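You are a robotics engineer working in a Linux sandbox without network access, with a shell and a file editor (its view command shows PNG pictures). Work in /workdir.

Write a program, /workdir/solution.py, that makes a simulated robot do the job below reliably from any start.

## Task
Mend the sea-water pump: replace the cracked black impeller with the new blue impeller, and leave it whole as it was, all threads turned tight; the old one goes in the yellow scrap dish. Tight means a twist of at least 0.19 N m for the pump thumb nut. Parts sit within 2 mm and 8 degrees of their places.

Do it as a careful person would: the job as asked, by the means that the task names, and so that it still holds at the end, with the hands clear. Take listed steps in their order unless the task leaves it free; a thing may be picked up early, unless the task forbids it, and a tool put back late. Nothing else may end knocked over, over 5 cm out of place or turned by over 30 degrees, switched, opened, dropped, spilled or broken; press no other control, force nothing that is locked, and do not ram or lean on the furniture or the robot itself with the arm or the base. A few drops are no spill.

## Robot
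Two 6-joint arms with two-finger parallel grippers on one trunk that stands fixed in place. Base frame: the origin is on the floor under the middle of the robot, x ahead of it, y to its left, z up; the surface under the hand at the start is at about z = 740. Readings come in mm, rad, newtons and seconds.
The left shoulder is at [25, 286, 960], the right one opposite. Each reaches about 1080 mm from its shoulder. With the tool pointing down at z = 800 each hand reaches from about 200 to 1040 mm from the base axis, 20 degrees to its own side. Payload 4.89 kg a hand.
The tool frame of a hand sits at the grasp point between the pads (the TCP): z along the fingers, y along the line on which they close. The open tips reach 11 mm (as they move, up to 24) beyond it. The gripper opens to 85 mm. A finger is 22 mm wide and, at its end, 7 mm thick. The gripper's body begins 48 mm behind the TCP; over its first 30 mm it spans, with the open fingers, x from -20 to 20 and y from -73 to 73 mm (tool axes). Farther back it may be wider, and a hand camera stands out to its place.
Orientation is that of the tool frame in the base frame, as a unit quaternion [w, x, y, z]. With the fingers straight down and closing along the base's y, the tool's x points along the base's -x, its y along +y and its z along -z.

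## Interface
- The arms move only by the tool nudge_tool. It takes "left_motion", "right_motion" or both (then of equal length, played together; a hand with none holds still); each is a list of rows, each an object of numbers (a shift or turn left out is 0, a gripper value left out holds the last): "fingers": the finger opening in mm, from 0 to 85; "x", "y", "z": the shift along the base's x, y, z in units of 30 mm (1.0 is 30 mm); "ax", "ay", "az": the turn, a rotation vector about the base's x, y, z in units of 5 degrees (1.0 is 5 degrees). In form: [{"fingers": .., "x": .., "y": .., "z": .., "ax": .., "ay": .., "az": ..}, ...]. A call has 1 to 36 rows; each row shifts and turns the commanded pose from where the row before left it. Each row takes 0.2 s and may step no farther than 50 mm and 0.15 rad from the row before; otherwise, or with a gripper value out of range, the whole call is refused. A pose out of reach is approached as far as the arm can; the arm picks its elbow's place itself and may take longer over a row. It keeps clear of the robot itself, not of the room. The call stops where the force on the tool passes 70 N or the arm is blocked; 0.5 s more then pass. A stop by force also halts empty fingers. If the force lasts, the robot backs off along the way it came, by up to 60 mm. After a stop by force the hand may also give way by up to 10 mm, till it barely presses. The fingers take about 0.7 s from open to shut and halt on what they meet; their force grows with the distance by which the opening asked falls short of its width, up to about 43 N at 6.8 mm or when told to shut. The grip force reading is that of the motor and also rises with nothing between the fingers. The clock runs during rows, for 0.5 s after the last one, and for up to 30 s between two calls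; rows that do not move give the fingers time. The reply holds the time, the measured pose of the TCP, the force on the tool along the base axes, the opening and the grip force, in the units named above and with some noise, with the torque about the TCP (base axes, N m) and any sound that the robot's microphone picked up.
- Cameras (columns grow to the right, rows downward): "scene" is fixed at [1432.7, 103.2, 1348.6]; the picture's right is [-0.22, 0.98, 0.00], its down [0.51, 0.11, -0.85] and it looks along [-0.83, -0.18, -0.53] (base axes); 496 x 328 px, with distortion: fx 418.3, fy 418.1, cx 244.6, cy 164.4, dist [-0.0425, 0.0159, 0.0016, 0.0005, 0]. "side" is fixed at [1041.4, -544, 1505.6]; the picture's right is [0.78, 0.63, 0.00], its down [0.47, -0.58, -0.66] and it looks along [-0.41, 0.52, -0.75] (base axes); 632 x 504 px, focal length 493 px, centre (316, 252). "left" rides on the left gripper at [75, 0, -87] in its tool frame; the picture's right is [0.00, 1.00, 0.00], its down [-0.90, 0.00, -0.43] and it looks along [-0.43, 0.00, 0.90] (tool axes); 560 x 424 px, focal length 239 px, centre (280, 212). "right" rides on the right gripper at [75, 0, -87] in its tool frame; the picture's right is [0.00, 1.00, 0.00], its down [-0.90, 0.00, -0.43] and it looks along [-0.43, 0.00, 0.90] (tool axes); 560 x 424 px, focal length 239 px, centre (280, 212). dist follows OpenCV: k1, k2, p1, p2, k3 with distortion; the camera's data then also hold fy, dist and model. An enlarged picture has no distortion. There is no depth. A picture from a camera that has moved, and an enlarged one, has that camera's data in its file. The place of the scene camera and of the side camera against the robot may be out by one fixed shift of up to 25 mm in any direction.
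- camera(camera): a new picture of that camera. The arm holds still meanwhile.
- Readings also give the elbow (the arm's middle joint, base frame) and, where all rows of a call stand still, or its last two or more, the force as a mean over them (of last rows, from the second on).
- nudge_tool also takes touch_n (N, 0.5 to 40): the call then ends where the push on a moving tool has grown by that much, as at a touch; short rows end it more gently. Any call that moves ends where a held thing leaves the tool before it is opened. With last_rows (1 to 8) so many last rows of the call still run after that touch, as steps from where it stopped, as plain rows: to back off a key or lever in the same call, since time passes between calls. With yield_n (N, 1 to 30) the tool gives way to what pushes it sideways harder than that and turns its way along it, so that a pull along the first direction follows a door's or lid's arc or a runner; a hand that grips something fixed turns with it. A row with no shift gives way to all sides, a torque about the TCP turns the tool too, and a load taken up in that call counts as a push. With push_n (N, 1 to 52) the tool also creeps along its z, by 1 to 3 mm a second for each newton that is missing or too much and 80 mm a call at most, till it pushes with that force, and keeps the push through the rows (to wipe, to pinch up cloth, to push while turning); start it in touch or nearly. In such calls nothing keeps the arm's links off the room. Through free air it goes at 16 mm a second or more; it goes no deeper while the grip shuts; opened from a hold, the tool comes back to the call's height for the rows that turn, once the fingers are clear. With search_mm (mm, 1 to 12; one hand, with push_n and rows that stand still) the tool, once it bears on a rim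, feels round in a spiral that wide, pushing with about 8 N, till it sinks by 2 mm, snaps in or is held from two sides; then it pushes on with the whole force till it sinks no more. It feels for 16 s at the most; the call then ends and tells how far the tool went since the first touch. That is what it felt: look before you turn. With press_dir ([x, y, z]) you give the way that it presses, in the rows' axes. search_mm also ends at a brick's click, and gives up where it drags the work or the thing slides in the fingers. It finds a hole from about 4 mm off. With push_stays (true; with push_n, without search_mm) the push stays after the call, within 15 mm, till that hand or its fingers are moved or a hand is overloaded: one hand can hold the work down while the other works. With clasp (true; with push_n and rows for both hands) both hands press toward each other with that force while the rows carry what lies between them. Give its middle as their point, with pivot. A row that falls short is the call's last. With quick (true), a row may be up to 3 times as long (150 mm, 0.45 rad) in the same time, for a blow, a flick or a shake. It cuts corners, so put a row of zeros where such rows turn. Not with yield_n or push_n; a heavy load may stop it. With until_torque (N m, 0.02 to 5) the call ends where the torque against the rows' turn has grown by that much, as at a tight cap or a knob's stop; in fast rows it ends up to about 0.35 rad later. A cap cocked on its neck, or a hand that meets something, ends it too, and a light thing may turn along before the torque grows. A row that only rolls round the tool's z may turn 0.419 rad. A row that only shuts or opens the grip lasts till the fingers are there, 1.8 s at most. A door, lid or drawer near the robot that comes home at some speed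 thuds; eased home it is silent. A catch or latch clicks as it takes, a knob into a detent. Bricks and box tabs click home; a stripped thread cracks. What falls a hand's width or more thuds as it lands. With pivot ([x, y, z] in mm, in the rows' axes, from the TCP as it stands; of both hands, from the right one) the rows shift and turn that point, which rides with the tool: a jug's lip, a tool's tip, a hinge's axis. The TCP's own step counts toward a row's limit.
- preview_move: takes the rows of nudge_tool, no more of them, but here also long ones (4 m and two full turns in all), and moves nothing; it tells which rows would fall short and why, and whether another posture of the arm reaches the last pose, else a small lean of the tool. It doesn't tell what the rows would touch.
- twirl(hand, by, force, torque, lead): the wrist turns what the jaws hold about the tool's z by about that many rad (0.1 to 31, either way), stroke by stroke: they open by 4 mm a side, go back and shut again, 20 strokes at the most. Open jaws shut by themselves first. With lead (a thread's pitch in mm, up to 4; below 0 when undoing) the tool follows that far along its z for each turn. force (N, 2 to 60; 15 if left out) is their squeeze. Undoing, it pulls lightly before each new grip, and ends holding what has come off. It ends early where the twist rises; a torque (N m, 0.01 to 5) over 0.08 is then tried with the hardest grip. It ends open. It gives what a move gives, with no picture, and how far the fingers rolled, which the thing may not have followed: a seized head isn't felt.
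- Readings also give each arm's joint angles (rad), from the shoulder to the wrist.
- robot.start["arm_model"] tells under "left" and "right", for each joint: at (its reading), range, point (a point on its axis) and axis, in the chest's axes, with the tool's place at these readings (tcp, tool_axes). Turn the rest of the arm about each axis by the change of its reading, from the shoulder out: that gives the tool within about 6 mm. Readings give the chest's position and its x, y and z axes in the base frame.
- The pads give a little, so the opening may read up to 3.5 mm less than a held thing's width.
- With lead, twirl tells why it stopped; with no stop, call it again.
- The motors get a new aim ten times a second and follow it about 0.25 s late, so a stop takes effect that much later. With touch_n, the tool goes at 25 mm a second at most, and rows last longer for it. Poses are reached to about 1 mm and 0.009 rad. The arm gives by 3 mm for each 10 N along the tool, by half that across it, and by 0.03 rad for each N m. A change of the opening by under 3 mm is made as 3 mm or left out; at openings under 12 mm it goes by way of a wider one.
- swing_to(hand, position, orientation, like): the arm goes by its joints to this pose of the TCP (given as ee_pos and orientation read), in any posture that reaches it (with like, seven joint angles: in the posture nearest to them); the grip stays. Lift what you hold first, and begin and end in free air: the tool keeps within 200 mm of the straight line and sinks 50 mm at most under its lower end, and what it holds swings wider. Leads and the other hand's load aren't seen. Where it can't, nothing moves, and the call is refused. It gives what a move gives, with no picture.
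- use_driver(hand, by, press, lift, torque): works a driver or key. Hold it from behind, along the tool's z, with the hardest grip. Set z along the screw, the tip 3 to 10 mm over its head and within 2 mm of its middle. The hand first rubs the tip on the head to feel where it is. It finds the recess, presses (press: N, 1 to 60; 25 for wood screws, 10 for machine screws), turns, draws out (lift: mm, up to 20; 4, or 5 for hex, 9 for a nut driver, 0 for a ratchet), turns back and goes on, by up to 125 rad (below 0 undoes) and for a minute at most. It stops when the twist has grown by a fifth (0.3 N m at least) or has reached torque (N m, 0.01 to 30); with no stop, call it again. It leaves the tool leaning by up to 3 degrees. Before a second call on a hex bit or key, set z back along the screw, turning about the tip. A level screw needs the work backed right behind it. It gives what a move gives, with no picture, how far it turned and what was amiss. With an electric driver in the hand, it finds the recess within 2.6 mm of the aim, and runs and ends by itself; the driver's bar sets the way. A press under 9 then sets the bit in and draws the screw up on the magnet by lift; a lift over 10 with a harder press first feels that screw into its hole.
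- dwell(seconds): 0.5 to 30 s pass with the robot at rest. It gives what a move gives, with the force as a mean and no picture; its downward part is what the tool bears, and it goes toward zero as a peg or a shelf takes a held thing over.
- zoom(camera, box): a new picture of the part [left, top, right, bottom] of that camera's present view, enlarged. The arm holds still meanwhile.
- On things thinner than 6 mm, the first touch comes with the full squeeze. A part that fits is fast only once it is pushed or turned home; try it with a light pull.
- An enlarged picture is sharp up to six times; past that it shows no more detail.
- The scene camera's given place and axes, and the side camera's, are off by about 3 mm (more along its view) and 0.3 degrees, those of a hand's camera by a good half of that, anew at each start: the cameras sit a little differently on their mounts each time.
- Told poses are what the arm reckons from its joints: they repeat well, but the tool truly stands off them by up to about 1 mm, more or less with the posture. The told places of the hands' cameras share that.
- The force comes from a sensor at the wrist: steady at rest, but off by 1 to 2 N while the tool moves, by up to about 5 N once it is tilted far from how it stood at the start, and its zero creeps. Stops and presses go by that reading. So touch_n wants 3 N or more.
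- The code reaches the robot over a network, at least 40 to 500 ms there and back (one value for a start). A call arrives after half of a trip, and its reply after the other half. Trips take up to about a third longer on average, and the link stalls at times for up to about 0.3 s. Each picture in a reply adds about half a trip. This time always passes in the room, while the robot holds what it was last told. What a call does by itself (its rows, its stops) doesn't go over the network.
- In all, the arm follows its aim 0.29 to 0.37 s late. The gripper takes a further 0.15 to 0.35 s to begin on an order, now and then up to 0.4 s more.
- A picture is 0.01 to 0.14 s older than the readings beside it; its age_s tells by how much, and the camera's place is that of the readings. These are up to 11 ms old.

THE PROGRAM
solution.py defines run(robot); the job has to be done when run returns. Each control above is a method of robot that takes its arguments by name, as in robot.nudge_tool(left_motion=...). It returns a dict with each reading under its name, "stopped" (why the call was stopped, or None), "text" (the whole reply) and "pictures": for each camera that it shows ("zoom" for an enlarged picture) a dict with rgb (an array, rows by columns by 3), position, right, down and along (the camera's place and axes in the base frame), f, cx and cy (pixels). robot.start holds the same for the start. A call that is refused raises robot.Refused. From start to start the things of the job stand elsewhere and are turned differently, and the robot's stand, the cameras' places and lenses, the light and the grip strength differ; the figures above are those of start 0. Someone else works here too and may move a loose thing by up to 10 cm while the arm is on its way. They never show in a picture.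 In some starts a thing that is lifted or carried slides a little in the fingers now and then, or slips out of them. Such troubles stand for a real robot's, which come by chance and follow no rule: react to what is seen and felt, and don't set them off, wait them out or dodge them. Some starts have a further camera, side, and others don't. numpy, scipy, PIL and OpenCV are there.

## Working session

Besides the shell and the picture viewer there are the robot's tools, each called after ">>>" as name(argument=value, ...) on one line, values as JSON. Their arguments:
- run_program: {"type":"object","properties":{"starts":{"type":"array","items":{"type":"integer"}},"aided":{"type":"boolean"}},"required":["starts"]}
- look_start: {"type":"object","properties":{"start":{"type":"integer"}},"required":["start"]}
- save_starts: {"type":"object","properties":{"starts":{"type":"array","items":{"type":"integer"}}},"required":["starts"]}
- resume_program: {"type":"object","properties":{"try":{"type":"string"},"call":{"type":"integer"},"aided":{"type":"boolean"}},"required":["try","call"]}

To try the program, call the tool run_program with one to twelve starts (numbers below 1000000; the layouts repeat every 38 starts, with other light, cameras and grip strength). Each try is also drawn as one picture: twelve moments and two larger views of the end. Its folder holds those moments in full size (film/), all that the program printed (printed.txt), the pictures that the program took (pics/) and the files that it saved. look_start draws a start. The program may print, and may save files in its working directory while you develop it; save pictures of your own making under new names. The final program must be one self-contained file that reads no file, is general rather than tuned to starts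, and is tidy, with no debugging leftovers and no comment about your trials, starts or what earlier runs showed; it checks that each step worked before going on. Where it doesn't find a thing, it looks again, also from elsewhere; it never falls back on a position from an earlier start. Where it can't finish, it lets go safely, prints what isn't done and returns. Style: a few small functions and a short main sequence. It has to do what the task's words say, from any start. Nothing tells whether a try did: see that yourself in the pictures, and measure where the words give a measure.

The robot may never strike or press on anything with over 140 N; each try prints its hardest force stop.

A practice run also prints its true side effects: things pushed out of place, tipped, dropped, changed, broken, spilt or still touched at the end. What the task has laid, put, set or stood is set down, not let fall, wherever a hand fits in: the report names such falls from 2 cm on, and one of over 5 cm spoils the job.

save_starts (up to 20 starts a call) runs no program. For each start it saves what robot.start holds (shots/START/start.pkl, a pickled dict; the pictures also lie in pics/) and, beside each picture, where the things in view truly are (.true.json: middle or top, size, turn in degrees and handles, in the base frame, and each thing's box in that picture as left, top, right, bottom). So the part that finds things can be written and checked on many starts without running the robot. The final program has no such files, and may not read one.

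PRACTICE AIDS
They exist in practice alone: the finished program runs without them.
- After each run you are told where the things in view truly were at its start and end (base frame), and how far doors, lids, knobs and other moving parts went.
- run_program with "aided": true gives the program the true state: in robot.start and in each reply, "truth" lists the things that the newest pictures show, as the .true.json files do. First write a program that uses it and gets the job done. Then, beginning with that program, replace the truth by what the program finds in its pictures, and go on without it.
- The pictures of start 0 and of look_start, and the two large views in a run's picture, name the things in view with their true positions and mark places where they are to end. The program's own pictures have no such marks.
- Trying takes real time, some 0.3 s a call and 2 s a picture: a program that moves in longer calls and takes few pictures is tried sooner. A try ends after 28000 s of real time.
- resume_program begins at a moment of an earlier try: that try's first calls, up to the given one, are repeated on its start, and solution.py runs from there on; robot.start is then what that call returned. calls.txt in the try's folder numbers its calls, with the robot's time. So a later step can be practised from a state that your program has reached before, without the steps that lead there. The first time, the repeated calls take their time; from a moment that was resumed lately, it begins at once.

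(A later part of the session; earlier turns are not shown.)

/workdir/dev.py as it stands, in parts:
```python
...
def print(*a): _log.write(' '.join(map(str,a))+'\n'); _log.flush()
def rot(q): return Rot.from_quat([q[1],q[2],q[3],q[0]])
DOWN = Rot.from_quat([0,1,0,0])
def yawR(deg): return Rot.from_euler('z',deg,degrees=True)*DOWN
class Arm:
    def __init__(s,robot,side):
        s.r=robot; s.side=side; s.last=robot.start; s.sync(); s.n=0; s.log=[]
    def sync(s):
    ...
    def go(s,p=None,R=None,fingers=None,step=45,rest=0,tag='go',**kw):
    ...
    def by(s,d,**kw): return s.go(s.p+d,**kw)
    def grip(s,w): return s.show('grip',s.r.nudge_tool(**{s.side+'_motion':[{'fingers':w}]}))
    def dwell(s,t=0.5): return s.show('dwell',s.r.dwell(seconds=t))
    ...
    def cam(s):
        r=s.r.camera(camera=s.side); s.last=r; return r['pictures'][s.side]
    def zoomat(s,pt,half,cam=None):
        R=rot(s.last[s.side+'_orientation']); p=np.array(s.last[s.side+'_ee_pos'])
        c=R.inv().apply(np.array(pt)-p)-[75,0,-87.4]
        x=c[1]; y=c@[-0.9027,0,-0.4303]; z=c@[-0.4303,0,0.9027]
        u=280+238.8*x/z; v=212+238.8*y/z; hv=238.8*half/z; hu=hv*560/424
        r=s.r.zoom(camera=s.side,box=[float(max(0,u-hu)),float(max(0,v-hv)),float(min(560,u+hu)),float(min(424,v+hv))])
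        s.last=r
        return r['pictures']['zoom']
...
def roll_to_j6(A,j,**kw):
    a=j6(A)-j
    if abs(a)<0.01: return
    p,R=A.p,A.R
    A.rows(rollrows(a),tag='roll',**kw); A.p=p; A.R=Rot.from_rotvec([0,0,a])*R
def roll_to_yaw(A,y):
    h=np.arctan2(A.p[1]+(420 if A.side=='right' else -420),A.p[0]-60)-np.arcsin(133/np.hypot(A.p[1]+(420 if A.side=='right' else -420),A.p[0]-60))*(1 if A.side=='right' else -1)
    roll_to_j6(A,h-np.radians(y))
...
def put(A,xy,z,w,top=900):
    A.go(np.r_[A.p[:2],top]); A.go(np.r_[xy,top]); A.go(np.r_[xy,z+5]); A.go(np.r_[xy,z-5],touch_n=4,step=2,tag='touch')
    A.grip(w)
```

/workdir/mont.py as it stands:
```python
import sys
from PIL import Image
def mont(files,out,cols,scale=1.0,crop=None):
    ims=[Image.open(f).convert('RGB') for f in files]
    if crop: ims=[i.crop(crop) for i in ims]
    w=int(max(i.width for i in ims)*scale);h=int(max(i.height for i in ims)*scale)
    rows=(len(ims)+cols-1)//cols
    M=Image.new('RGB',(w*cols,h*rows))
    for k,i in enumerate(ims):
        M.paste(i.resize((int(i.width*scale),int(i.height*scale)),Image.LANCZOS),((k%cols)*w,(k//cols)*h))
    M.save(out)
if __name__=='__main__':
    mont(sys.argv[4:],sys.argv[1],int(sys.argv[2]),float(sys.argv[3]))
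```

View /workdir/v/a.png

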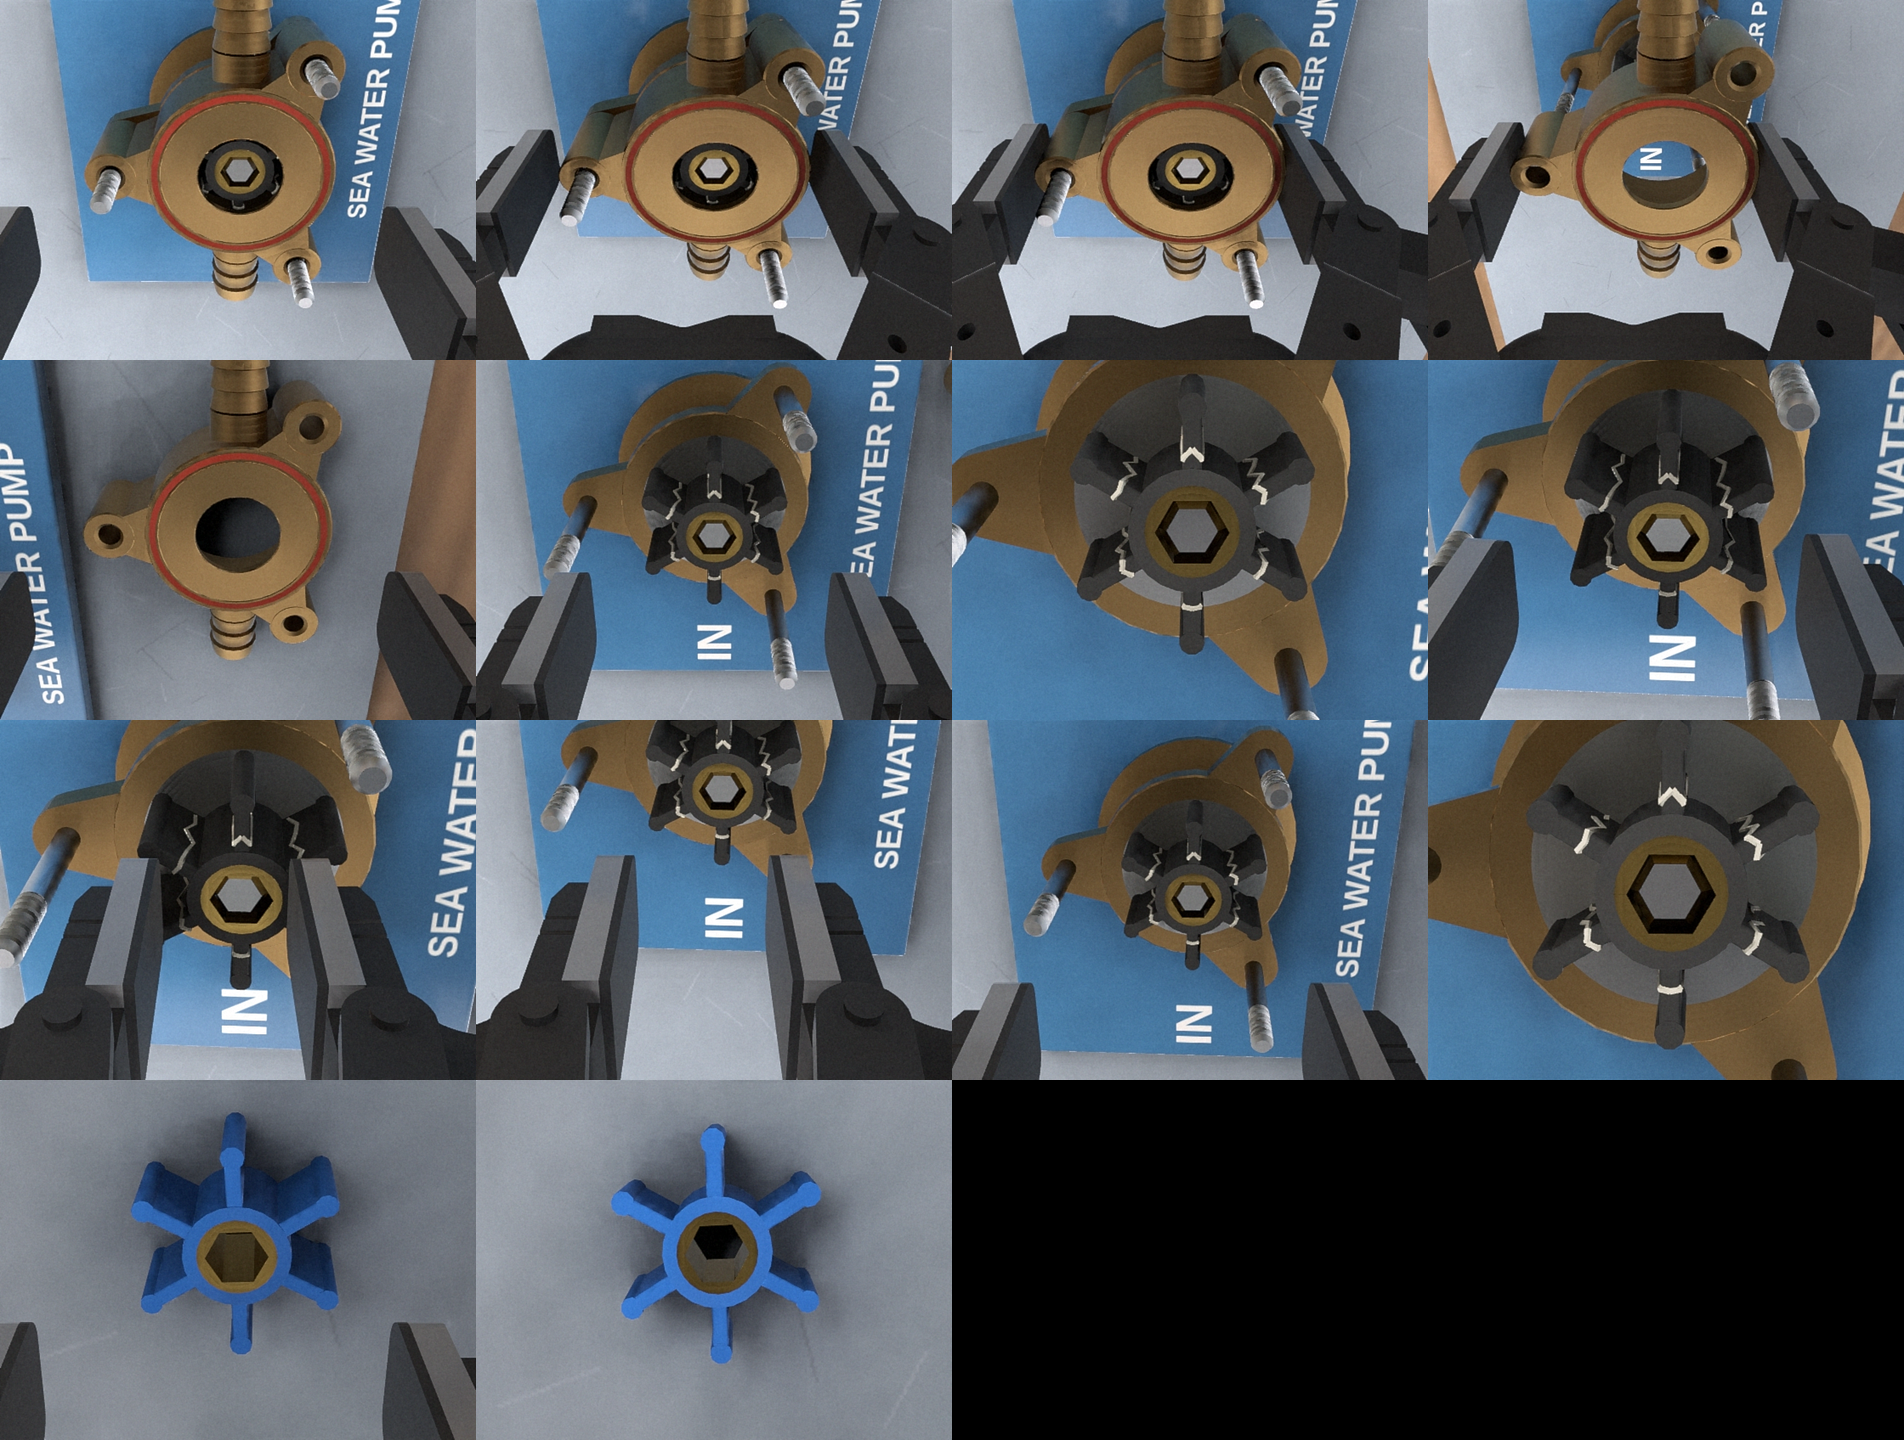

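```bash
cd /workdir; cat > vis0.py <<'E'
import json,glob,numpy as np,cv2
from PIL import Image
from scipy.spatial.transform import Rotation as Rot
from scipy.optimize import least_squares
from scipy import ndimage as ndi
np.set_printoptions(precision=2,suppress=True,linewidth=200)
def load(f):
    p=json.load(open(f[:-4]+'.json')); p={k:(np.array(v) if isinstance(v,list) else v) for k,v in p.items()}
    p['rgb']=np.array(Image.open(f).convert('RGB')); return p
def zooms(run): return [load(f) for f in sorted(glob.glob(f'runs/{run}/pics/*zoom.png'))]
def proj(p,X,d=np.zeros(6)):
    R=np.array([p['right'],p['down'],p['along']]).T
    c=((X-p['position'])@R-d[:3])@Rot.from_rotvec(d[3:]).as_matrix()
    return np.stack([p['cx']+p['f']*c[...,0]/c[...,2],p['cy']+p['f']*c[...,1]/c[...,2]],-1)
def rect(p,c,half,res,d=np.zeros(6),off=0.5):
    g=np.arange(-half,half+res/2,res)
    X=np.stack(np.broadcast_arrays(c[0]+g[:,None],c[1]+g[None,:],c[2]),-1)
    uv=(proj(p,X,d)-off).astype(np.float32)
    return cv2.remap(p['rgb'],uv[...,0],uv[...,1],cv2.INTER_CUBIC)
def hole(p,c,d):
    im=rect(p,c,8,0.05,d).astype(float).mean(-1)
    im=ndi.gaussian_filter(im,1.5)
    t=(np.median(im[im>np.percentile(im,40)])+np.percentile(im,4))/2
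    m=im<t; lab,n=ndi.label(ndi.binary_fill_holes(m)); k=np.argmax(ndi.sum(m,lab,range(1,n+1)))+1
    cs,_=cv2.findContours((lab==k).astype(np.uint8),0,1); h=cv2.convexHull(cs[0])
    mm=np.zeros(im.shape,np.uint8); cv2.fillConvexPoly(mm,h,1)
    y,x=ndi.center_of_mass(mm)
    return np.array([c[0]-8+y*.05,c[1]-8+x*.05,c[2]]),np.sqrt(mm.sum()/np.pi)*.05
def calib(run,c):
    Z=zooms(run)[:3]; obs=[]
    ang=np.radians([30,150,270])
    for p in Z:
        for a in ang:
            h,r=hole(p,c+39*np.array([np.cos(a),np.sin(a),0]),np.zeros(6)); obs.append((p,a,proj(p,h),r,h))
    def res(v):
        return np.r_[np.concatenate([proj(p,np.array([v[6]+v[9]*np.cos(a+v[8]),v[7]+v[9]*np.sin(a+v[8]),c[2]]),v[:6])-uv for p,a,uv,r,h in obs]),v[:3]/3*.2,v[3:6]/.005*.2]
    s=least_squares(res,np.r_[np.zeros(6),c[:2],0,39])
    return s.x,s.fun,obs
if __name__=='__main__':
  for run,c in (('007_start0',[795,-95,841]),('007_start1',[795,55,841]),('007_start3',[795,-45,841]),('007_start4',[795,55,841])):
    c=np.array(c,float)
    x,f,obs=calib(run,c)
    print(run,x[:3],np.degrees(x[3:6]),x[6:8],np.degrees(x[8]),x[9],np.abs(f[:18]).max().round(2),np.mean([o[3] for o in obs]))
    print(np.array([o[4][:2]-c[:2] for o in obs]).reshape(3,3,2).mean(1).ravel())
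E
python3 vis0.py
```

```text
007_start0 [ 0.13  0.56 -0.35] [0.12 0.1  0.03] [795.27 -94.28] -0.002789983748698826 39.57668010336658 0.44 3.3175156496173406
[ 0.71  0.5  -0.1   0.98 -0.09  0.28]
007_start1 [ 0.3   0.94 -2.31] [ 0.08 -0.15  0.03] [795.89  55.4 ] -0.009626844489528738 38.74732085830152 0.41 3.249901927507032
[ 1.3  -0.47  1.61 -0.11  1.83 -0.06]
007_start3 [0.94 1.05 0.55] [-0.2   0.11  0.02] [795.54 -45.88] -0.16300902471759474 38.99049324751588 0.37 3.233196188852171
[ 1.84 -2.62 -0.69  0.86 -1.34 -2.12]
007_start4 [-0.05  1.35 -2.81] [ 0.1  -0.03 -0.04] [794.97  55.95] -0.04120802607322169 39.45817757293876 0.32 3.190054599546167
[ 0.61 -0.26  1.1   0.31  1.22  0.37]
```

```bash
cd /workdir; cat > g1.py <<'E'
from vis0 import *
c=np.array([795,-95,841.])
x,f,obs=calib('007_start0',c)
def res(v):
    return np.r_[np.concatenate([proj(p,np.array([v[6]+39*np.cos(a+v[8]),v[7]+39*np.sin(a+v[8]),c[2]]),v[:6])-uv for p,a,uv,r,h in obs]),v[:3]/3*.2,v[3:6]/.005*.2]
s=least_squares(res,x[:9]); d=s.x[:6]; print(s.x, np.abs(s.fun).max()); np.save('d0.npy',d)
Z7=zooms('007_start0'); Z8=zooms('008_start0'); print(len(Z7),len(Z8))
def panel(p,c,half):
    im=rect(p,np.array(c,float),half,half/310,d).copy()
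    n=im.shape[0]
    for k in range(-int(half//10)*10,int(half)+1,10):
        q=int(round((k+half)/half*310))
        for l in range(-int(half//10)*10,int(half)+1,10):
            r=int(round((l+half)/half*310)); cv2.drawMarker(im,(q,r),(255,0,255),cv2.MARKER_CROSS,5 if (k or l) else 15)
    return im[:620,:620]
P=[panel(Z7[3+8+2],[575,-184.5,764],16),panel(Z7[-4],[625,-100,754],52),panel(Z7[-3],[795.3,-95,821],58),panel(Z8[-1],[637,30.7,771],26),panel(Z8[-4],[796,-94.5,837],50),panel(Z8[-4],[796,-94.5,795],52)]
Image.fromarray(np.vstack([np.hstack(P[:3]),np.hstack(P[3:])])).save('v/a.png')
E
python3 g1.py
```

```text
[  0.12   0.69   1.93   0.     0.     0.   795.28 -94.28  -0.  ] 0.44123639699246553
22 15
```

View /workdir/v/a.png

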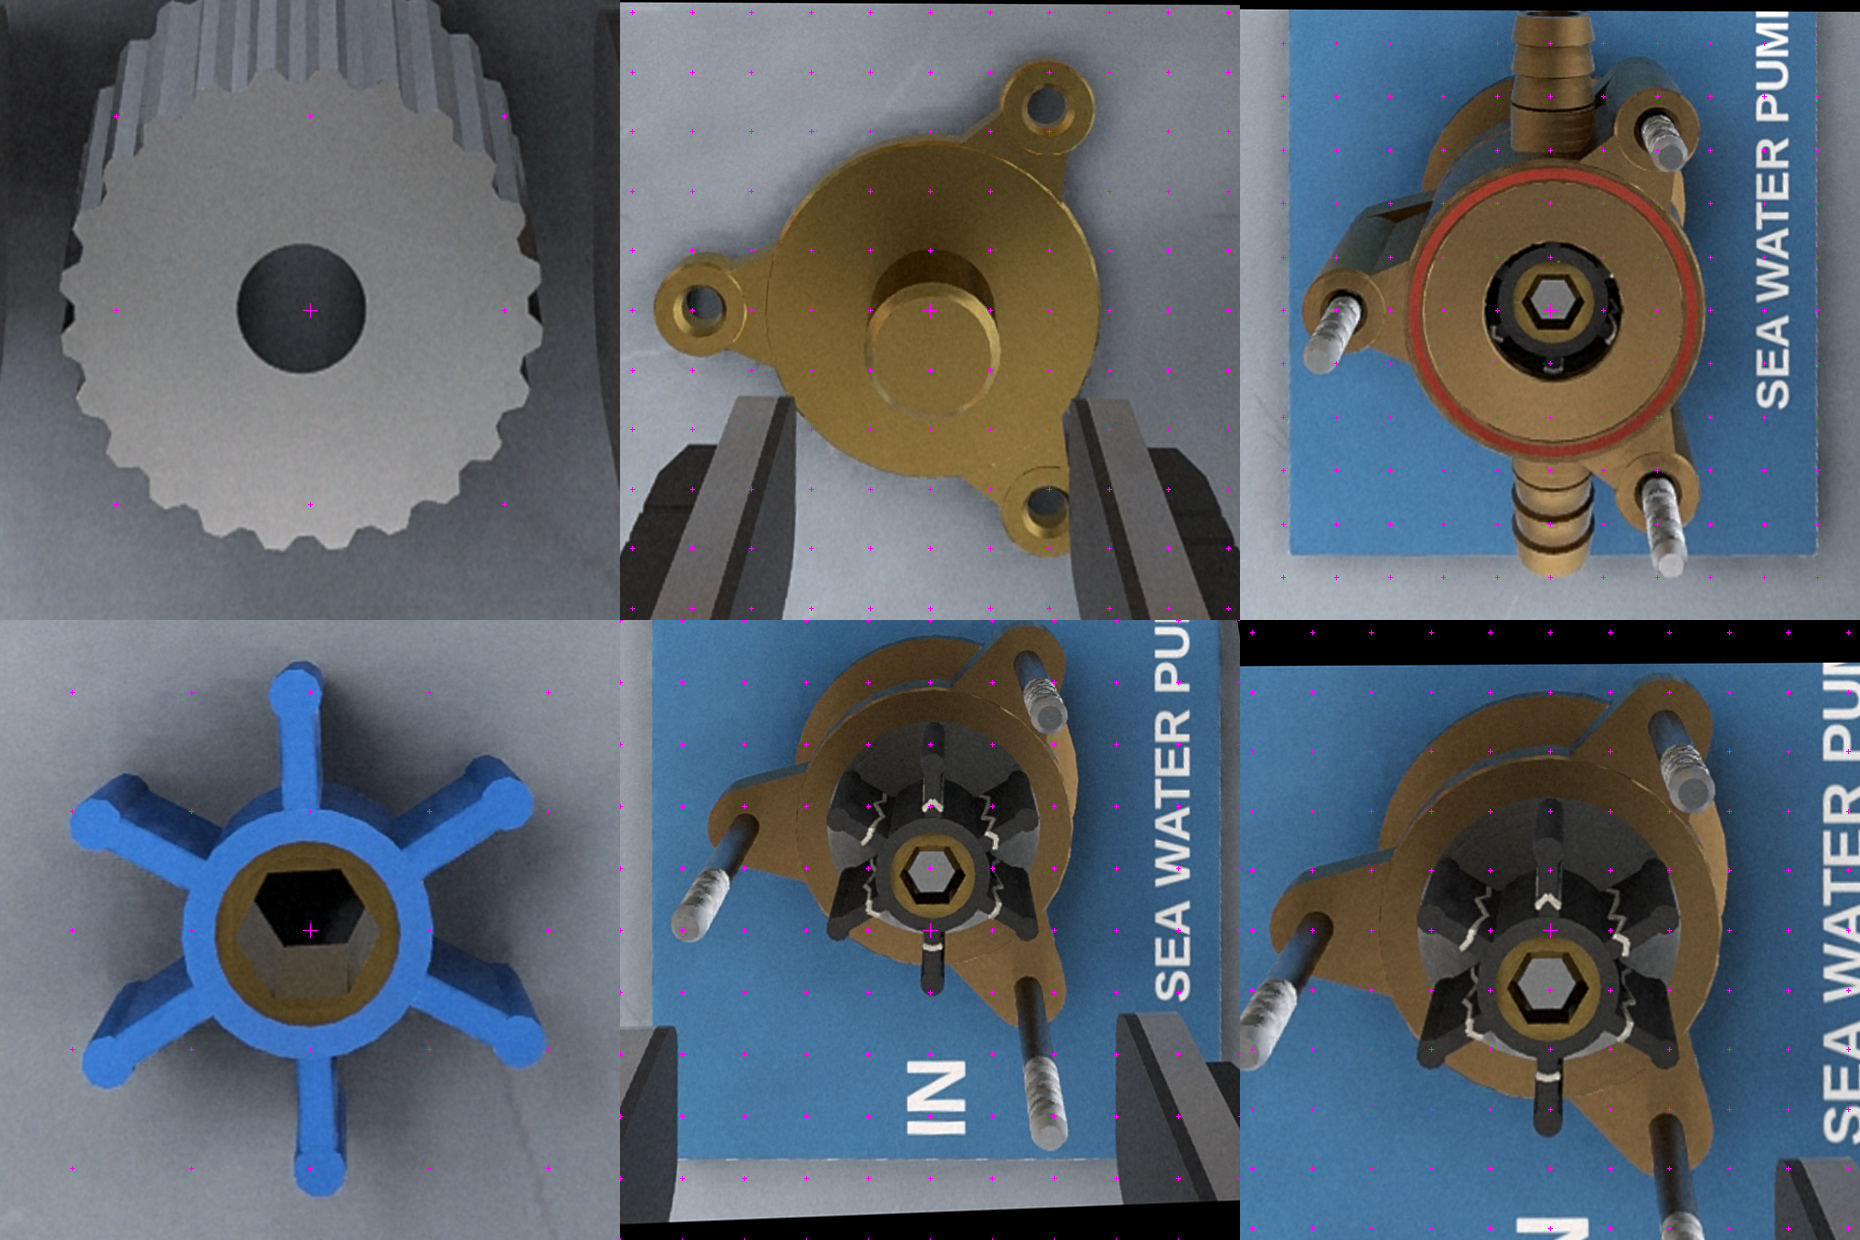

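```bash
cd /workdir; cat >> dev.py <<'E'
def exact(A,p,R=None,n=3):
    p=np.array(p,float); R=A.R if R is None else R
    A.go(p,R,rest=1)
    for i in range(n):
        e=p-A.last[A.side+'_ee_pos']; er=R*rot(A.last[A.side+'_orientation']).inv()
        if np.abs(e).max()<0.25 and er.magnitude()<0.004: break
        A.go(A.p+e,er*A.R,tag='fix')
    A.p=p; A.R=R
def T(A,name,near=None):
    ts=[t for t in A.last['truth'] if name in t['name']]
    if near is not None: ts.sort(key=lambda t:np.linalg.norm(np.array(t['centre'][:2])-near[:2]))
    print('     ',name,[(t['centre'],t['yaw'],t['tilt']) for t in ts[:1]])
E
cat > e.py <<'E'
def run(robot):
    c=np.array([795.3,-95.0,841]); A=Arm(robot,'right')
    roll_to_yaw(A,0)
    g=c+[0,-9.4,0]
    exact(A,g+[0,0,20],DOWN)
    A.go(np.r_[g[:2],819],step=20); A.grip(60)
    A.by([0,0,50],step=10)
    sc=c[:2]+[-30,120]
    put(A,sc,749+26-2,85,top=875); pc=A.p.copy()
    A.go(np.r_[sc,880]); A.go(c+[0,0,40],fingers=51); roll_to_yaw(A,90)
    exact(A,np.r_[c[:2],865],yawR(90)); A.zoomat(c-[0,0,24],45)
    A.go(np.r_[c[:2],824],step=5,touch_n=5); A.zoomat(c-[0,0,24],35)
    A.grip(30); A.dwell(); A.zoomat(c-[0,0,24],35); T(A,'black')
    for i in range(3): A.by([0,0,3],step=2,rest=2)
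    A.by([0,0,40],step=8,rest=2); A.zoomat(A.p-[0,0,7],35); T(A,'black')
    put(A,[495,-90],753+22+7,52,top=875); T(A,'black')
    A.go([495,-90,850]); A.cam()
    exact(A,[637.3,30.7,830],yawR(93)); A.go([637.3,30.7,778],step=10); A.grip(30); A.zoomat([637,30,771],35)
    A.by([0,0,100]); exact(A,np.r_[c[:2]+[0.8,0],875],yawR(92)); A.zoomat(A.p-[0,0,7],35); T(A,'blue')
    A.go(np.r_[A.p[:2],850])
    for z in (846,844,842,840,836,830,826,824,822,820): A.go(np.r_[A.p[:2],z],step=2,rest=2,touch_n=15,tag='ins')
    A.zoomat(A.p-[0,0,7],35); T(A,'blue')
    A.grip(51); A.go(np.r_[A.p[:2],880]); A.zoomat(c-[0,0,24],45); T(A,'blue')
    roll_to_yaw(A,0); A.go(np.r_[sc,880],DOWN,fingers=85); exact(A,pc+[0,0,40]); A.go(pc); A.grip(60); A.go(np.r_[sc,875])
    exact(A,np.r_[g[:2]+[0.8,0],870]); A.zoomat(A.p,55); T(A,'chamber')
    for z in (863,861,859,857,850,840,830,823,820,818,816): A.go(np.r_[A.p[:2],z],step=2,rest=2,touch_n=15,tag='ins')
    A.grip(85); A.go(np.r_[A.p[:2],880]); A.zoomat(c-[0,0,20],55); T(A,'chamber')
    s=np.array([625.3,-99.9,781.6])
    A.go(np.r_[s[:2],880],fingers=32); exact(A,s+[0,0,30]); A.go(s); A.grip(0); A.go(np.r_[s[:2],880])
    exact(A,np.r_[c[:2]+[0.8,0],880]); A.zoomat(A.p-[0,0,25],55); T(A,'cover')
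    for z in (872,870,868,866,860,856,854,852,850): A.go(np.r_[A.p[:2],z],step=2,rest=2,touch_n=15,tag='ins')
    A.grip(32); A.go(np.r_[A.p[:2],890]); A.zoomat(c-[0,0,20],55); T(A,'cover')
    s=np.array([666.5,-184.6,776.8]); n=c+[-33.8,19.5,0]
    A.go(np.r_[s[:2],890],fingers=34); exact(A,s+[0,0,30]); A.go(s); A.grip(0); A.go(np.r_[s[:2],885])
    exact(A,np.r_[n[:2],880]); A.zoomat(A.p-[0,0,12],25); T(A,'nut',n)
    roll_to_j6(A,-2.8)
    exact(A,np.r_[n[:2],870])
    for z in (866,864,862,860,858,856): A.go(np.r_[A.p[:2],z],step=2,rest=2,touch_n=6,tag='ins')
    A.zoomat(A.p-[0,0,12],25); T(A,'nut',n)
E
cat dev.py e.py > solution.py
```

```text
(no output)
```

>>> resume_program(try="007_start0", call=114, aided=true)

```text
start 0: the program crashed; ended at 379 s after 65 calls; force stops 0; side effects: none; picture: runs/009_start0/film.png
truly, at the start (base frame, mm): new blue impeller middle [637.0, 30.0, 760.0], turned 3.0 degrees; pump chamber middle [795.0, -104.0, 808.0], turned 180.0 degrees; pump cover middle [795.0, -104.0, 830.0], turned 180.0 degrees; pump thumb nut middle [795.0, -134.0, 833.0], turned 180.0 degrees; pump thumb nut middle [829.0, -76.0, 833.0], turned 180.0 degrees; pump thumb nut middle [761.0, -76.0, 833.0], turned 180.0 degrees; yellow scrap dish inside top [495.0, -90.0, 753.0], turned 180.0 degrees; pump leaflet middle [833.0, -377.0, 873.0], turned 179.0 degrees; yellow scrap dish middle [495.0, -90.0, 761.0], turned 180.0 degrees; pump pedestal middle [795.0, -95.0, 793.0], turned 180.0 degrees
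truly, at the end (base frame, mm): new blue impeller middle [795.0, -96.0, 806.0], turned 1.0 degrees; pump chamber middle [766.0, 24.0, 762.0], turned 180.0 degrees; pump cover middle [625.0, -110.0, 758.0], turned 180.0 degrees; pump thumb nut middle [575.0, -186.0, 756.0], turned 93.0 degrees; pump thumb nut middle [620.0, -186.0, 756.0], turned 80.0 degrees; pump thumb nut middle [667.0, -185.0, 756.0], turned 81.0 degrees; cracked black impeller middle [496.0, -90.0, 764.0], turned 180.0 degrees; yellow scrap dish inside top [495.0, -90.0, 753.0], turned 180.0 degrees; pump pedestal middle [795.0, -96.0, 793.0], turned 180.0 degrees; pump kit board middle [795.0, -70.0, 744.0], turned 180.0 degrees; pump leaflet middle [833.0, -377.0, 873.0], turned 179.0 degrees; yellow scrap dish middle [495.0, -90.0, 761.0], turned 180.0 degrees
Traceback (most recent call last):
  File "solution.py", line 121, in run
    roll_to_yaw(A,0); A.go(np.r_[sc,880],DOWN,fingers=85); exact(A,pc+[0,0,40]); A.go(pc); A.grip(60); A.go(np.r_[sc,875])
    ~~~~~~~~~~~^^^^^
  File "solution.py", line 61, in roll_to_yaw
    roll_to_j6(A,h-np.radians(y))
    ~~~~~~~~~~^^^^^^^^^^^^^^^^^^^
  File "solution.py", line 55, in roll_to_j6
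    a=j6(A)-j
      ~~^^^
  File "solution.py", line 52, in j6
    def j6(A): return A.last[A.side+'_joint angles'][6]*(1 if A.side=='right' else -1)
                      ~~~~~~^^^^^^^^^^^^^^^^^^^^^^^^
KeyError: 'right_joint angles'
```

```bash
cd /workdir; cat > lg.sh <<'E'
sed -e 's/ e=\[/ e[/; s/  */ /g; s/stop=None//; s/stop=stopped in row/ST/; s/(right hand): the force on the tool changed by as much as you asked//; s/ j6=[-0-9.]*//; s/T=\[[^]]*, /Tz=[/' $1 | cut -c1-${2:-135}
E
sh lg.sh runs/009_start0/log.txt | tail -n +14
```

```text
go t=311.6 p=[795.0, -95.5, 880.6] e[ 0.34 0. -0.11] F=[0.0, 0.1, 0.5] Tz=[0.0] w=51.2 g=0.0  
roll t=313.2 p=[795.0, -95.3, 880.9] e[ 0.16 0. 89.84] F=[-0.3, 0.8, 0.4] Tz=[0.01] w=51.2 g=0.1  
go t=314.5 p=[795.1, -95.3, 865.2] e[ 0.16 0. 89.6 ] F=[-0.1, 0.0, 0.3] Tz=[0.01] w=51.2 g=0.1  
fix t=315.6 p=[794.8, -95.3, 865.1] e[-0.32 -0.16 90.16] F=[0.4, 0.4, 0.7] Tz=[0.01] w=51.2 g=0.1  
fix t=316.7 p=[795.3, -95.2, 864.7] e[ 0.16 -0. 90.16] F=[-0.1, 0.7, 0.7] Tz=[0.02] w=51.2 g=0.1  
fix t=317.7 p=[795.2, -93.8, 864.6] e[ 0.16 -0. 90.16] F=[0.3, 0.3, 0.6] Tz=[0.0] w=51.2 g=0.0  
go t=320.8 p=[794.8, -94.3, 823.2] e[ 0.16 -0. 90.16] F=[0.0, 0.2, 0.6] Tz=[0.0] w=51.2 g=0.1  
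grip t=322.9 p=[794.9, -94.3, 823.5] e[ 0.16 -0. 90.16] F=[0.0, 0.0, 1.1] Tz=[0.01] w=44.1 g=43.1  
dwell t=324.1 p=[794.9, -94.3, 823.5] e[ 0.16 -0. 90.16] F=[0.0, -0.1, 1.2] Tz=[0.01] w=44.1 g=42.6  
 black [([795.0, -96.0, 806.0], 180.0, 0)]
go t=326.2 p=[795.2, -94.1, 825.5] e[ 0.16 -0. 90.16] F=[-2.5, -0.1, -1.3] Tz=[0.01] w=44.1 g=42.9  
go t=327.9 p=[795.2, -94.2, 829.4] e[ 0.16 -0. 90.16] F=[-0.5, 0.5, 0.0] Tz=[0.0] w=44.1 g=42.4  
go t=329.6 p=[795.1, -94.3, 832.4] e[ 0.16 -0. 90.16] F=[-0.1, 0.3, -0.1] Tz=[-0.01] w=44.1 g=43.5  
go t=331.9 p=[795.5, -94.2, 872.4] e[ 0.16 -0. 90.16] F=[-0.1, 0.1, -0.4] Tz=[0.0] w=44.1 g=43.2  
 black [([796.0, -96.0, 855.0], 180.0, 0)]
go t=333.4 p=[795.5, -94.2, 874.5] e[ 0.16 -0. 90.16] F=[0.1, 0.0, -0.1] Tz=[0.0] w=44.1 g=42.5  
go t=335.6 p=[494.7, -89.4, 874.2] e[-0.24 -0.08 90. ] F=[0.3, 0.2, 0.4] Tz=[0.01] w=44.1 g=43.1  
go t=336.9 p=[495.4, -89.2, 786.5] e[-0.24 -0.08 90.08] F=[-0.2, 0.2, 0.8] Tz=[0.02] w=44.1 g=43.0  
touch t=338.6 p=[495.4, -89.1, 781.3] e[-0.24 -0.08 90.08] F=[0.1, 0.3, 0.9] Tz=[0.01] w=44.1 g=43.0 ST 5 (right hand): the force on th
grip t=340.1 p=[495.4, -89.1, 781.3] e[-0.24 -0.08 90.08] F=[-0.5, 0.4, 0.5] Tz=[0.01] w=52.1 g=0.1  
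 black [([496.0, -90.0, 764.0], 180.0, 0)]
go t=341.4 p=[494.6, -90.3, 849.7] e[-0.24 -0.08 90.08] F=[-0.2, -0.1, 0.1] Tz=[0.0] w=52.1 g=0.1  
go t=343.9 p=[636.7, 30.2, 830.2] e[ 0.25 0.07 92.92] F=[0.3, -0.3, 0.5] Tz=[0.01] w=52.1 g=0.1  
fix t=345.0 p=[637.7, 30.1, 830.0] e[ 0.25 0.07 92.92] F=[-0.5, -0.2, 0.4] Tz=[0.0] w=52.1 g=0.1  
fix t=346.1 p=[637.4, 31.3, 830.1] e[-0.32 0.01 92.92] F=[0.0, -0.7, 0.1] Tz=[0.0] w=52.1 g=0.1  
fix t=347.1 p=[637.5, 30.3, 830.1] e[-0.32 0.01 92.92] F=[-0.4, 0.0, 0.0] Tz=[0.0] w=52.1 g=0.0  
go t=349.2 p=[637.2, 30.3, 777.8] e[-0.32 0.01 92.92] F=[-0.5, -0.1, 0.4] Tz=[0.02] w=52.1 g=0.0  
grip t=350.9 p=[637.1, 30.3, 779.3] e[ 0.25 0.07 92.92] F=[-1.0, -0.3, 3.4] Tz=[0.01] w=31.9 g=7.0  
go t=352.7 p=[637.5, 30.2, 877.7] e[ 0.25 0.07 92.92] F=[0.1, 0.0, -0.2] Tz=[0.0] w=31.9 g=6.2  
go t=354.8 p=[796.8, -95.3, 874.9] e[ 0.08 -0.08 91.94] F=[0.2, 0.4, -0.4] Tz=[0.0] w=31.9 g=6.4  
fix t=355.9 p=[795.4, -94.2, 874.8] e[-0. -0.16 91.94] F=[-0.2, -0.1, 0.5] Tz=[0.0] w=31.9 g=6.4  
fix t=357.0 p=[796.5, -95.4, 874.8] e[-0. -0.16 91.94] F=[0.4, 0.4, 0.4] Tz=[0.0] w=31.9 g=6.6  
fix t=358.1 p=[795.5, -95.4, 874.5] e[-0.07 0.41 92.43] F=[0.1, -0.4, 0.1] Tz=[0.01] w=31.9 g=6.3  
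 blue [([796.0, -96.0, 855.0], 2.0, 0)]
go t=359.6 p=[795.8, -95.3, 850.4] e[-0.07 0.41 92.43] F=[-0.1, 0.2, 0.5] Tz=[0.0] w=31.9 g=6.7  
ins t=361.2 p=[796.0, -95.3, 846.2] e[-0.07 0.41 92.43] F=[0.1, -0.1, 1.4] Tz=[0.01] w=31.9 g=6.8  
ins t=362.7 p=[796.1, -95.3, 846.2] e[-0.07 0.41 92.43] F=[-0.3, -0.1, 4.7] Tz=[0.01] w=31.9 g=7.3  
ins t=364.2 p=[796.1, -95.3, 846.2] e[-0.07 0.41 92.43] F=[-1.2, -0.6, 8.2] Tz=[0.01] w=31.9 g=7.4  
ins t=365.7 p=[796.2, -95.0, 845.7] e[-0.23 0.41 92.43] F=[-1.0, -0.7, 10.3] Tz=[0.01] w=32.3 g=8.1  
ins t=367.4 p=[796.5, -94.9, 841.4] e[-0.23 0.41 92.43] F=[-0.9, 0.1, 9.5] Tz=[0.02] w=31.9 g=7.7  
ins t=369.2 p=[796.4, -94.9, 834.6] e[-0.32 0.33 92.43] F=[0.2, 0.4, 8.7] Tz=[0.01] w=31.9 g=7.4  
ins t=370.9 p=[795.1, -94.4, 825.7] e[ 0.01 0.32 92.43] F=[-0.8, 2.0, 1.5] Tz=[0.01] w=43.7 g=42.5  
ins t=372.3 p=[795.2, -94.3, 825.2] e[ 0.01 0.32 92.43] F=[-3.7, 2.2, 2.9] Tz=[-0.01] w=44.3 g=43.0  
ins t=373.9 p=[795.0, -94.3, 823.3] e[ 0.01 0.32 92.43] F=[-4.6, 1.5, 3.8] Tz=[0.0] w=44.3 g=42.6  
ins t=375.3 p=[795.1, -94.4, 821.1] e[ 0.09 0.4 92.43] F=[-4.9, 2.1, 3.8] Tz=[0.0] w=44.3 g=42.6  
 blue [([796.0, -96.0, 816.0], 2.0, 2)]
grip t=377.4 p=[795.0, -94.4, 820.9] e[-0.07 0.41 92.43] F=[-0.1, -0.1, 0.9] Tz=[0.02] w=50.8 g=0.1  
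go t=378.7 p=[795.8, -95.4, 879.5] e[-0.07 0.41 92.43] F=[0.0, -0.5, 0.1] Tz=[-0.01] w=50.8 g=0.0  
 blue [([795.0, -96.0, 806.0], 1.0, 0)]
```

```bash
cd /workdir; P=runs/009_start0/pics; python3 mont.py v/a.png 4 0.85 $(ls $P/*zoom.png | tail -8)
```

```text
(no output)
```

View /workdir/v/a.png

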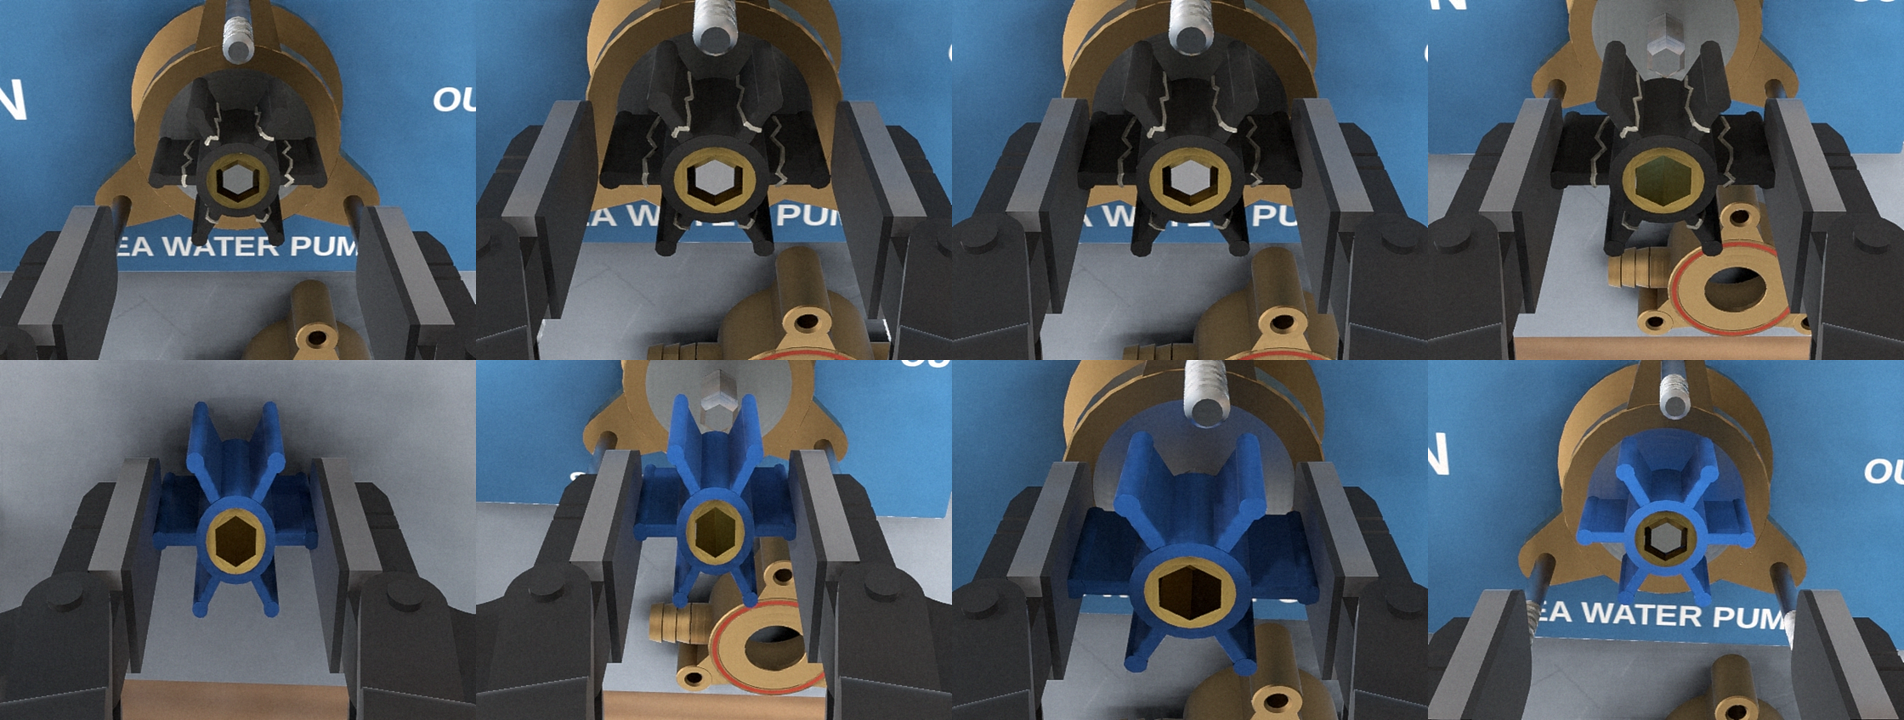

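```bash
cd /workdir; sed -i 's/^        s.last=r$/        s.last={**s.last,**r}/; s/r=s.r.camera(camera=s.side); s.last=r;/r=s.r.camera(camera=s.side); s.last={**s.last,**r};/' dev.py; grep -n "" runs/009_start0/calls.txt | sed -n '148,160p'; cat > e.py <<'E'
def run(robot):
    c=np.array([795.3,-95.0,841]); A=Arm(robot,'right')
    A.go([637.3,30.7,830],yawR(93),fingers=52)
    for ax in (1,0):
        out=[]
        for d in [0.3]*8+[-0.3]*9+[0.6]*3+[-0.6]*3:
            v=np.zeros(3); v[ax]=d
            r=A.r.nudge_tool(right_motion=[{'xy'[ax]:d/30}]); A.p=A.p+v
            out.append((round(float(A.p[ax]),1),r['right_ee_pos'][ax]))
        print(out)
    for w in (42.5,41,39):
        A.go([637.3,30.7,830],yawR(93 if w>42 else 90),fingers=52)
        A.go([637.3,30.7,776.5],step=20); A.grip(w); A.zoomat([637,30,771],30)
        A.by([0,0,100]); A.go(np.r_[c[:2],875],yawR(90),rest=1); T(A,'blue')
        A.go(np.r_[A.p[:2],848]); A.zoomat(A.p-[0,0,7],30); T(A,'blue')
        for z in (844,841,835,828,823,821): A.go(np.r_[A.p[:2],z],step=2,rest=2,touch_n=8,tag='ins')
        A.zoomat(A.p-[0,0,7],30); T(A,'blue')
        A.grip(51); A.go(np.r_[c[:2],822.5]); A.zoomat(c-[0,0,24],30); T(A,'blue')
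        A.grip(41); put(A,[637.3,30.7],776.5,52,top=875); T(A,'blue')
E
cat dev.py e.py > solution.py
```

```text
148:148 338.6 s nudge_tool
149:149 340.1 s nudge_tool
150:150 341.4 s nudge_tool
151:151 341.7 s camera
152:152 343.9 s nudge_tool
153:153 345.0 s nudge_tool
154:154 346.1 s nudge_tool
155:155 347.1 s nudge_tool
156:156 349.2 s nudge_tool
157:157 350.9 s nudge_tool
158:158 351.1 s zoom
159:159 352.7 s nudge_tool
160:160 354.8 s nudge_tool
```

>>> resume_program(try="009_start0", call=150, aided=true)

```text
start 0: the program ran to its end; ended at 494 s after 119 calls; force stops 0; side effects: none; picture: runs/010_start0/film.png
truly, at the start (base frame, mm): new blue impeller middle [637.0, 30.0, 760.0], turned 3.0 degrees; pump chamber middle [795.0, -104.0, 808.0], turned 180.0 degrees; pump cover middle [795.0, -104.0, 830.0], turned 180.0 degrees; pump thumb nut middle [795.0, -134.0, 833.0], turned 180.0 degrees; pump thumb nut middle [829.0, -76.0, 833.0], turned 180.0 degrees; pump thumb nut middle [761.0, -76.0, 833.0], turned 180.0 degrees; yellow scrap dish inside top [495.0, -90.0, 753.0], turned 180.0 degrees; pump leaflet middle [833.0, -377.0, 873.0], turned 179.0 degrees; yellow scrap dish middle [495.0, -90.0, 761.0], turned 180.0 degrees; pump pedestal middle [795.0, -95.0, 793.0], turned 180.0 degrees
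truly, at the end (base frame, mm): new blue impeller middle [678.0, -5.0, 760.0], turned 3.0 degrees; pump chamber middle [765.0, 24.0, 762.0], turned 180.0 degrees; pump cover middle [625.0, -110.0, 758.0], turned 180.0 degrees; pump thumb nut middle [575.0, -186.0, 756.0], turned 93.0 degrees; pump thumb nut middle [620.0, -186.0, 756.0], turned 80.0 degrees; pump thumb nut middle [666.0, -185.0, 756.0], turned 81.0 degrees; cracked black impeller middle [496.0, -90.0, 764.0], turned 180.0 degrees; yellow scrap dish inside top [495.0, -90.0, 753.0], turned 180.0 degrees; yellow scrap dish middle [495.0, -90.0, 761.0], turned 180.0 degrees; pump kit board middle [795.0, -70.0, 744.0], turned 180.0 degrees; pump pedestal middle [795.0, -96.0, 793.0], turned 180.0 degrees; pump leaflet middle [833.0, -377.0, 873.0], turned 179.0 degrees
```

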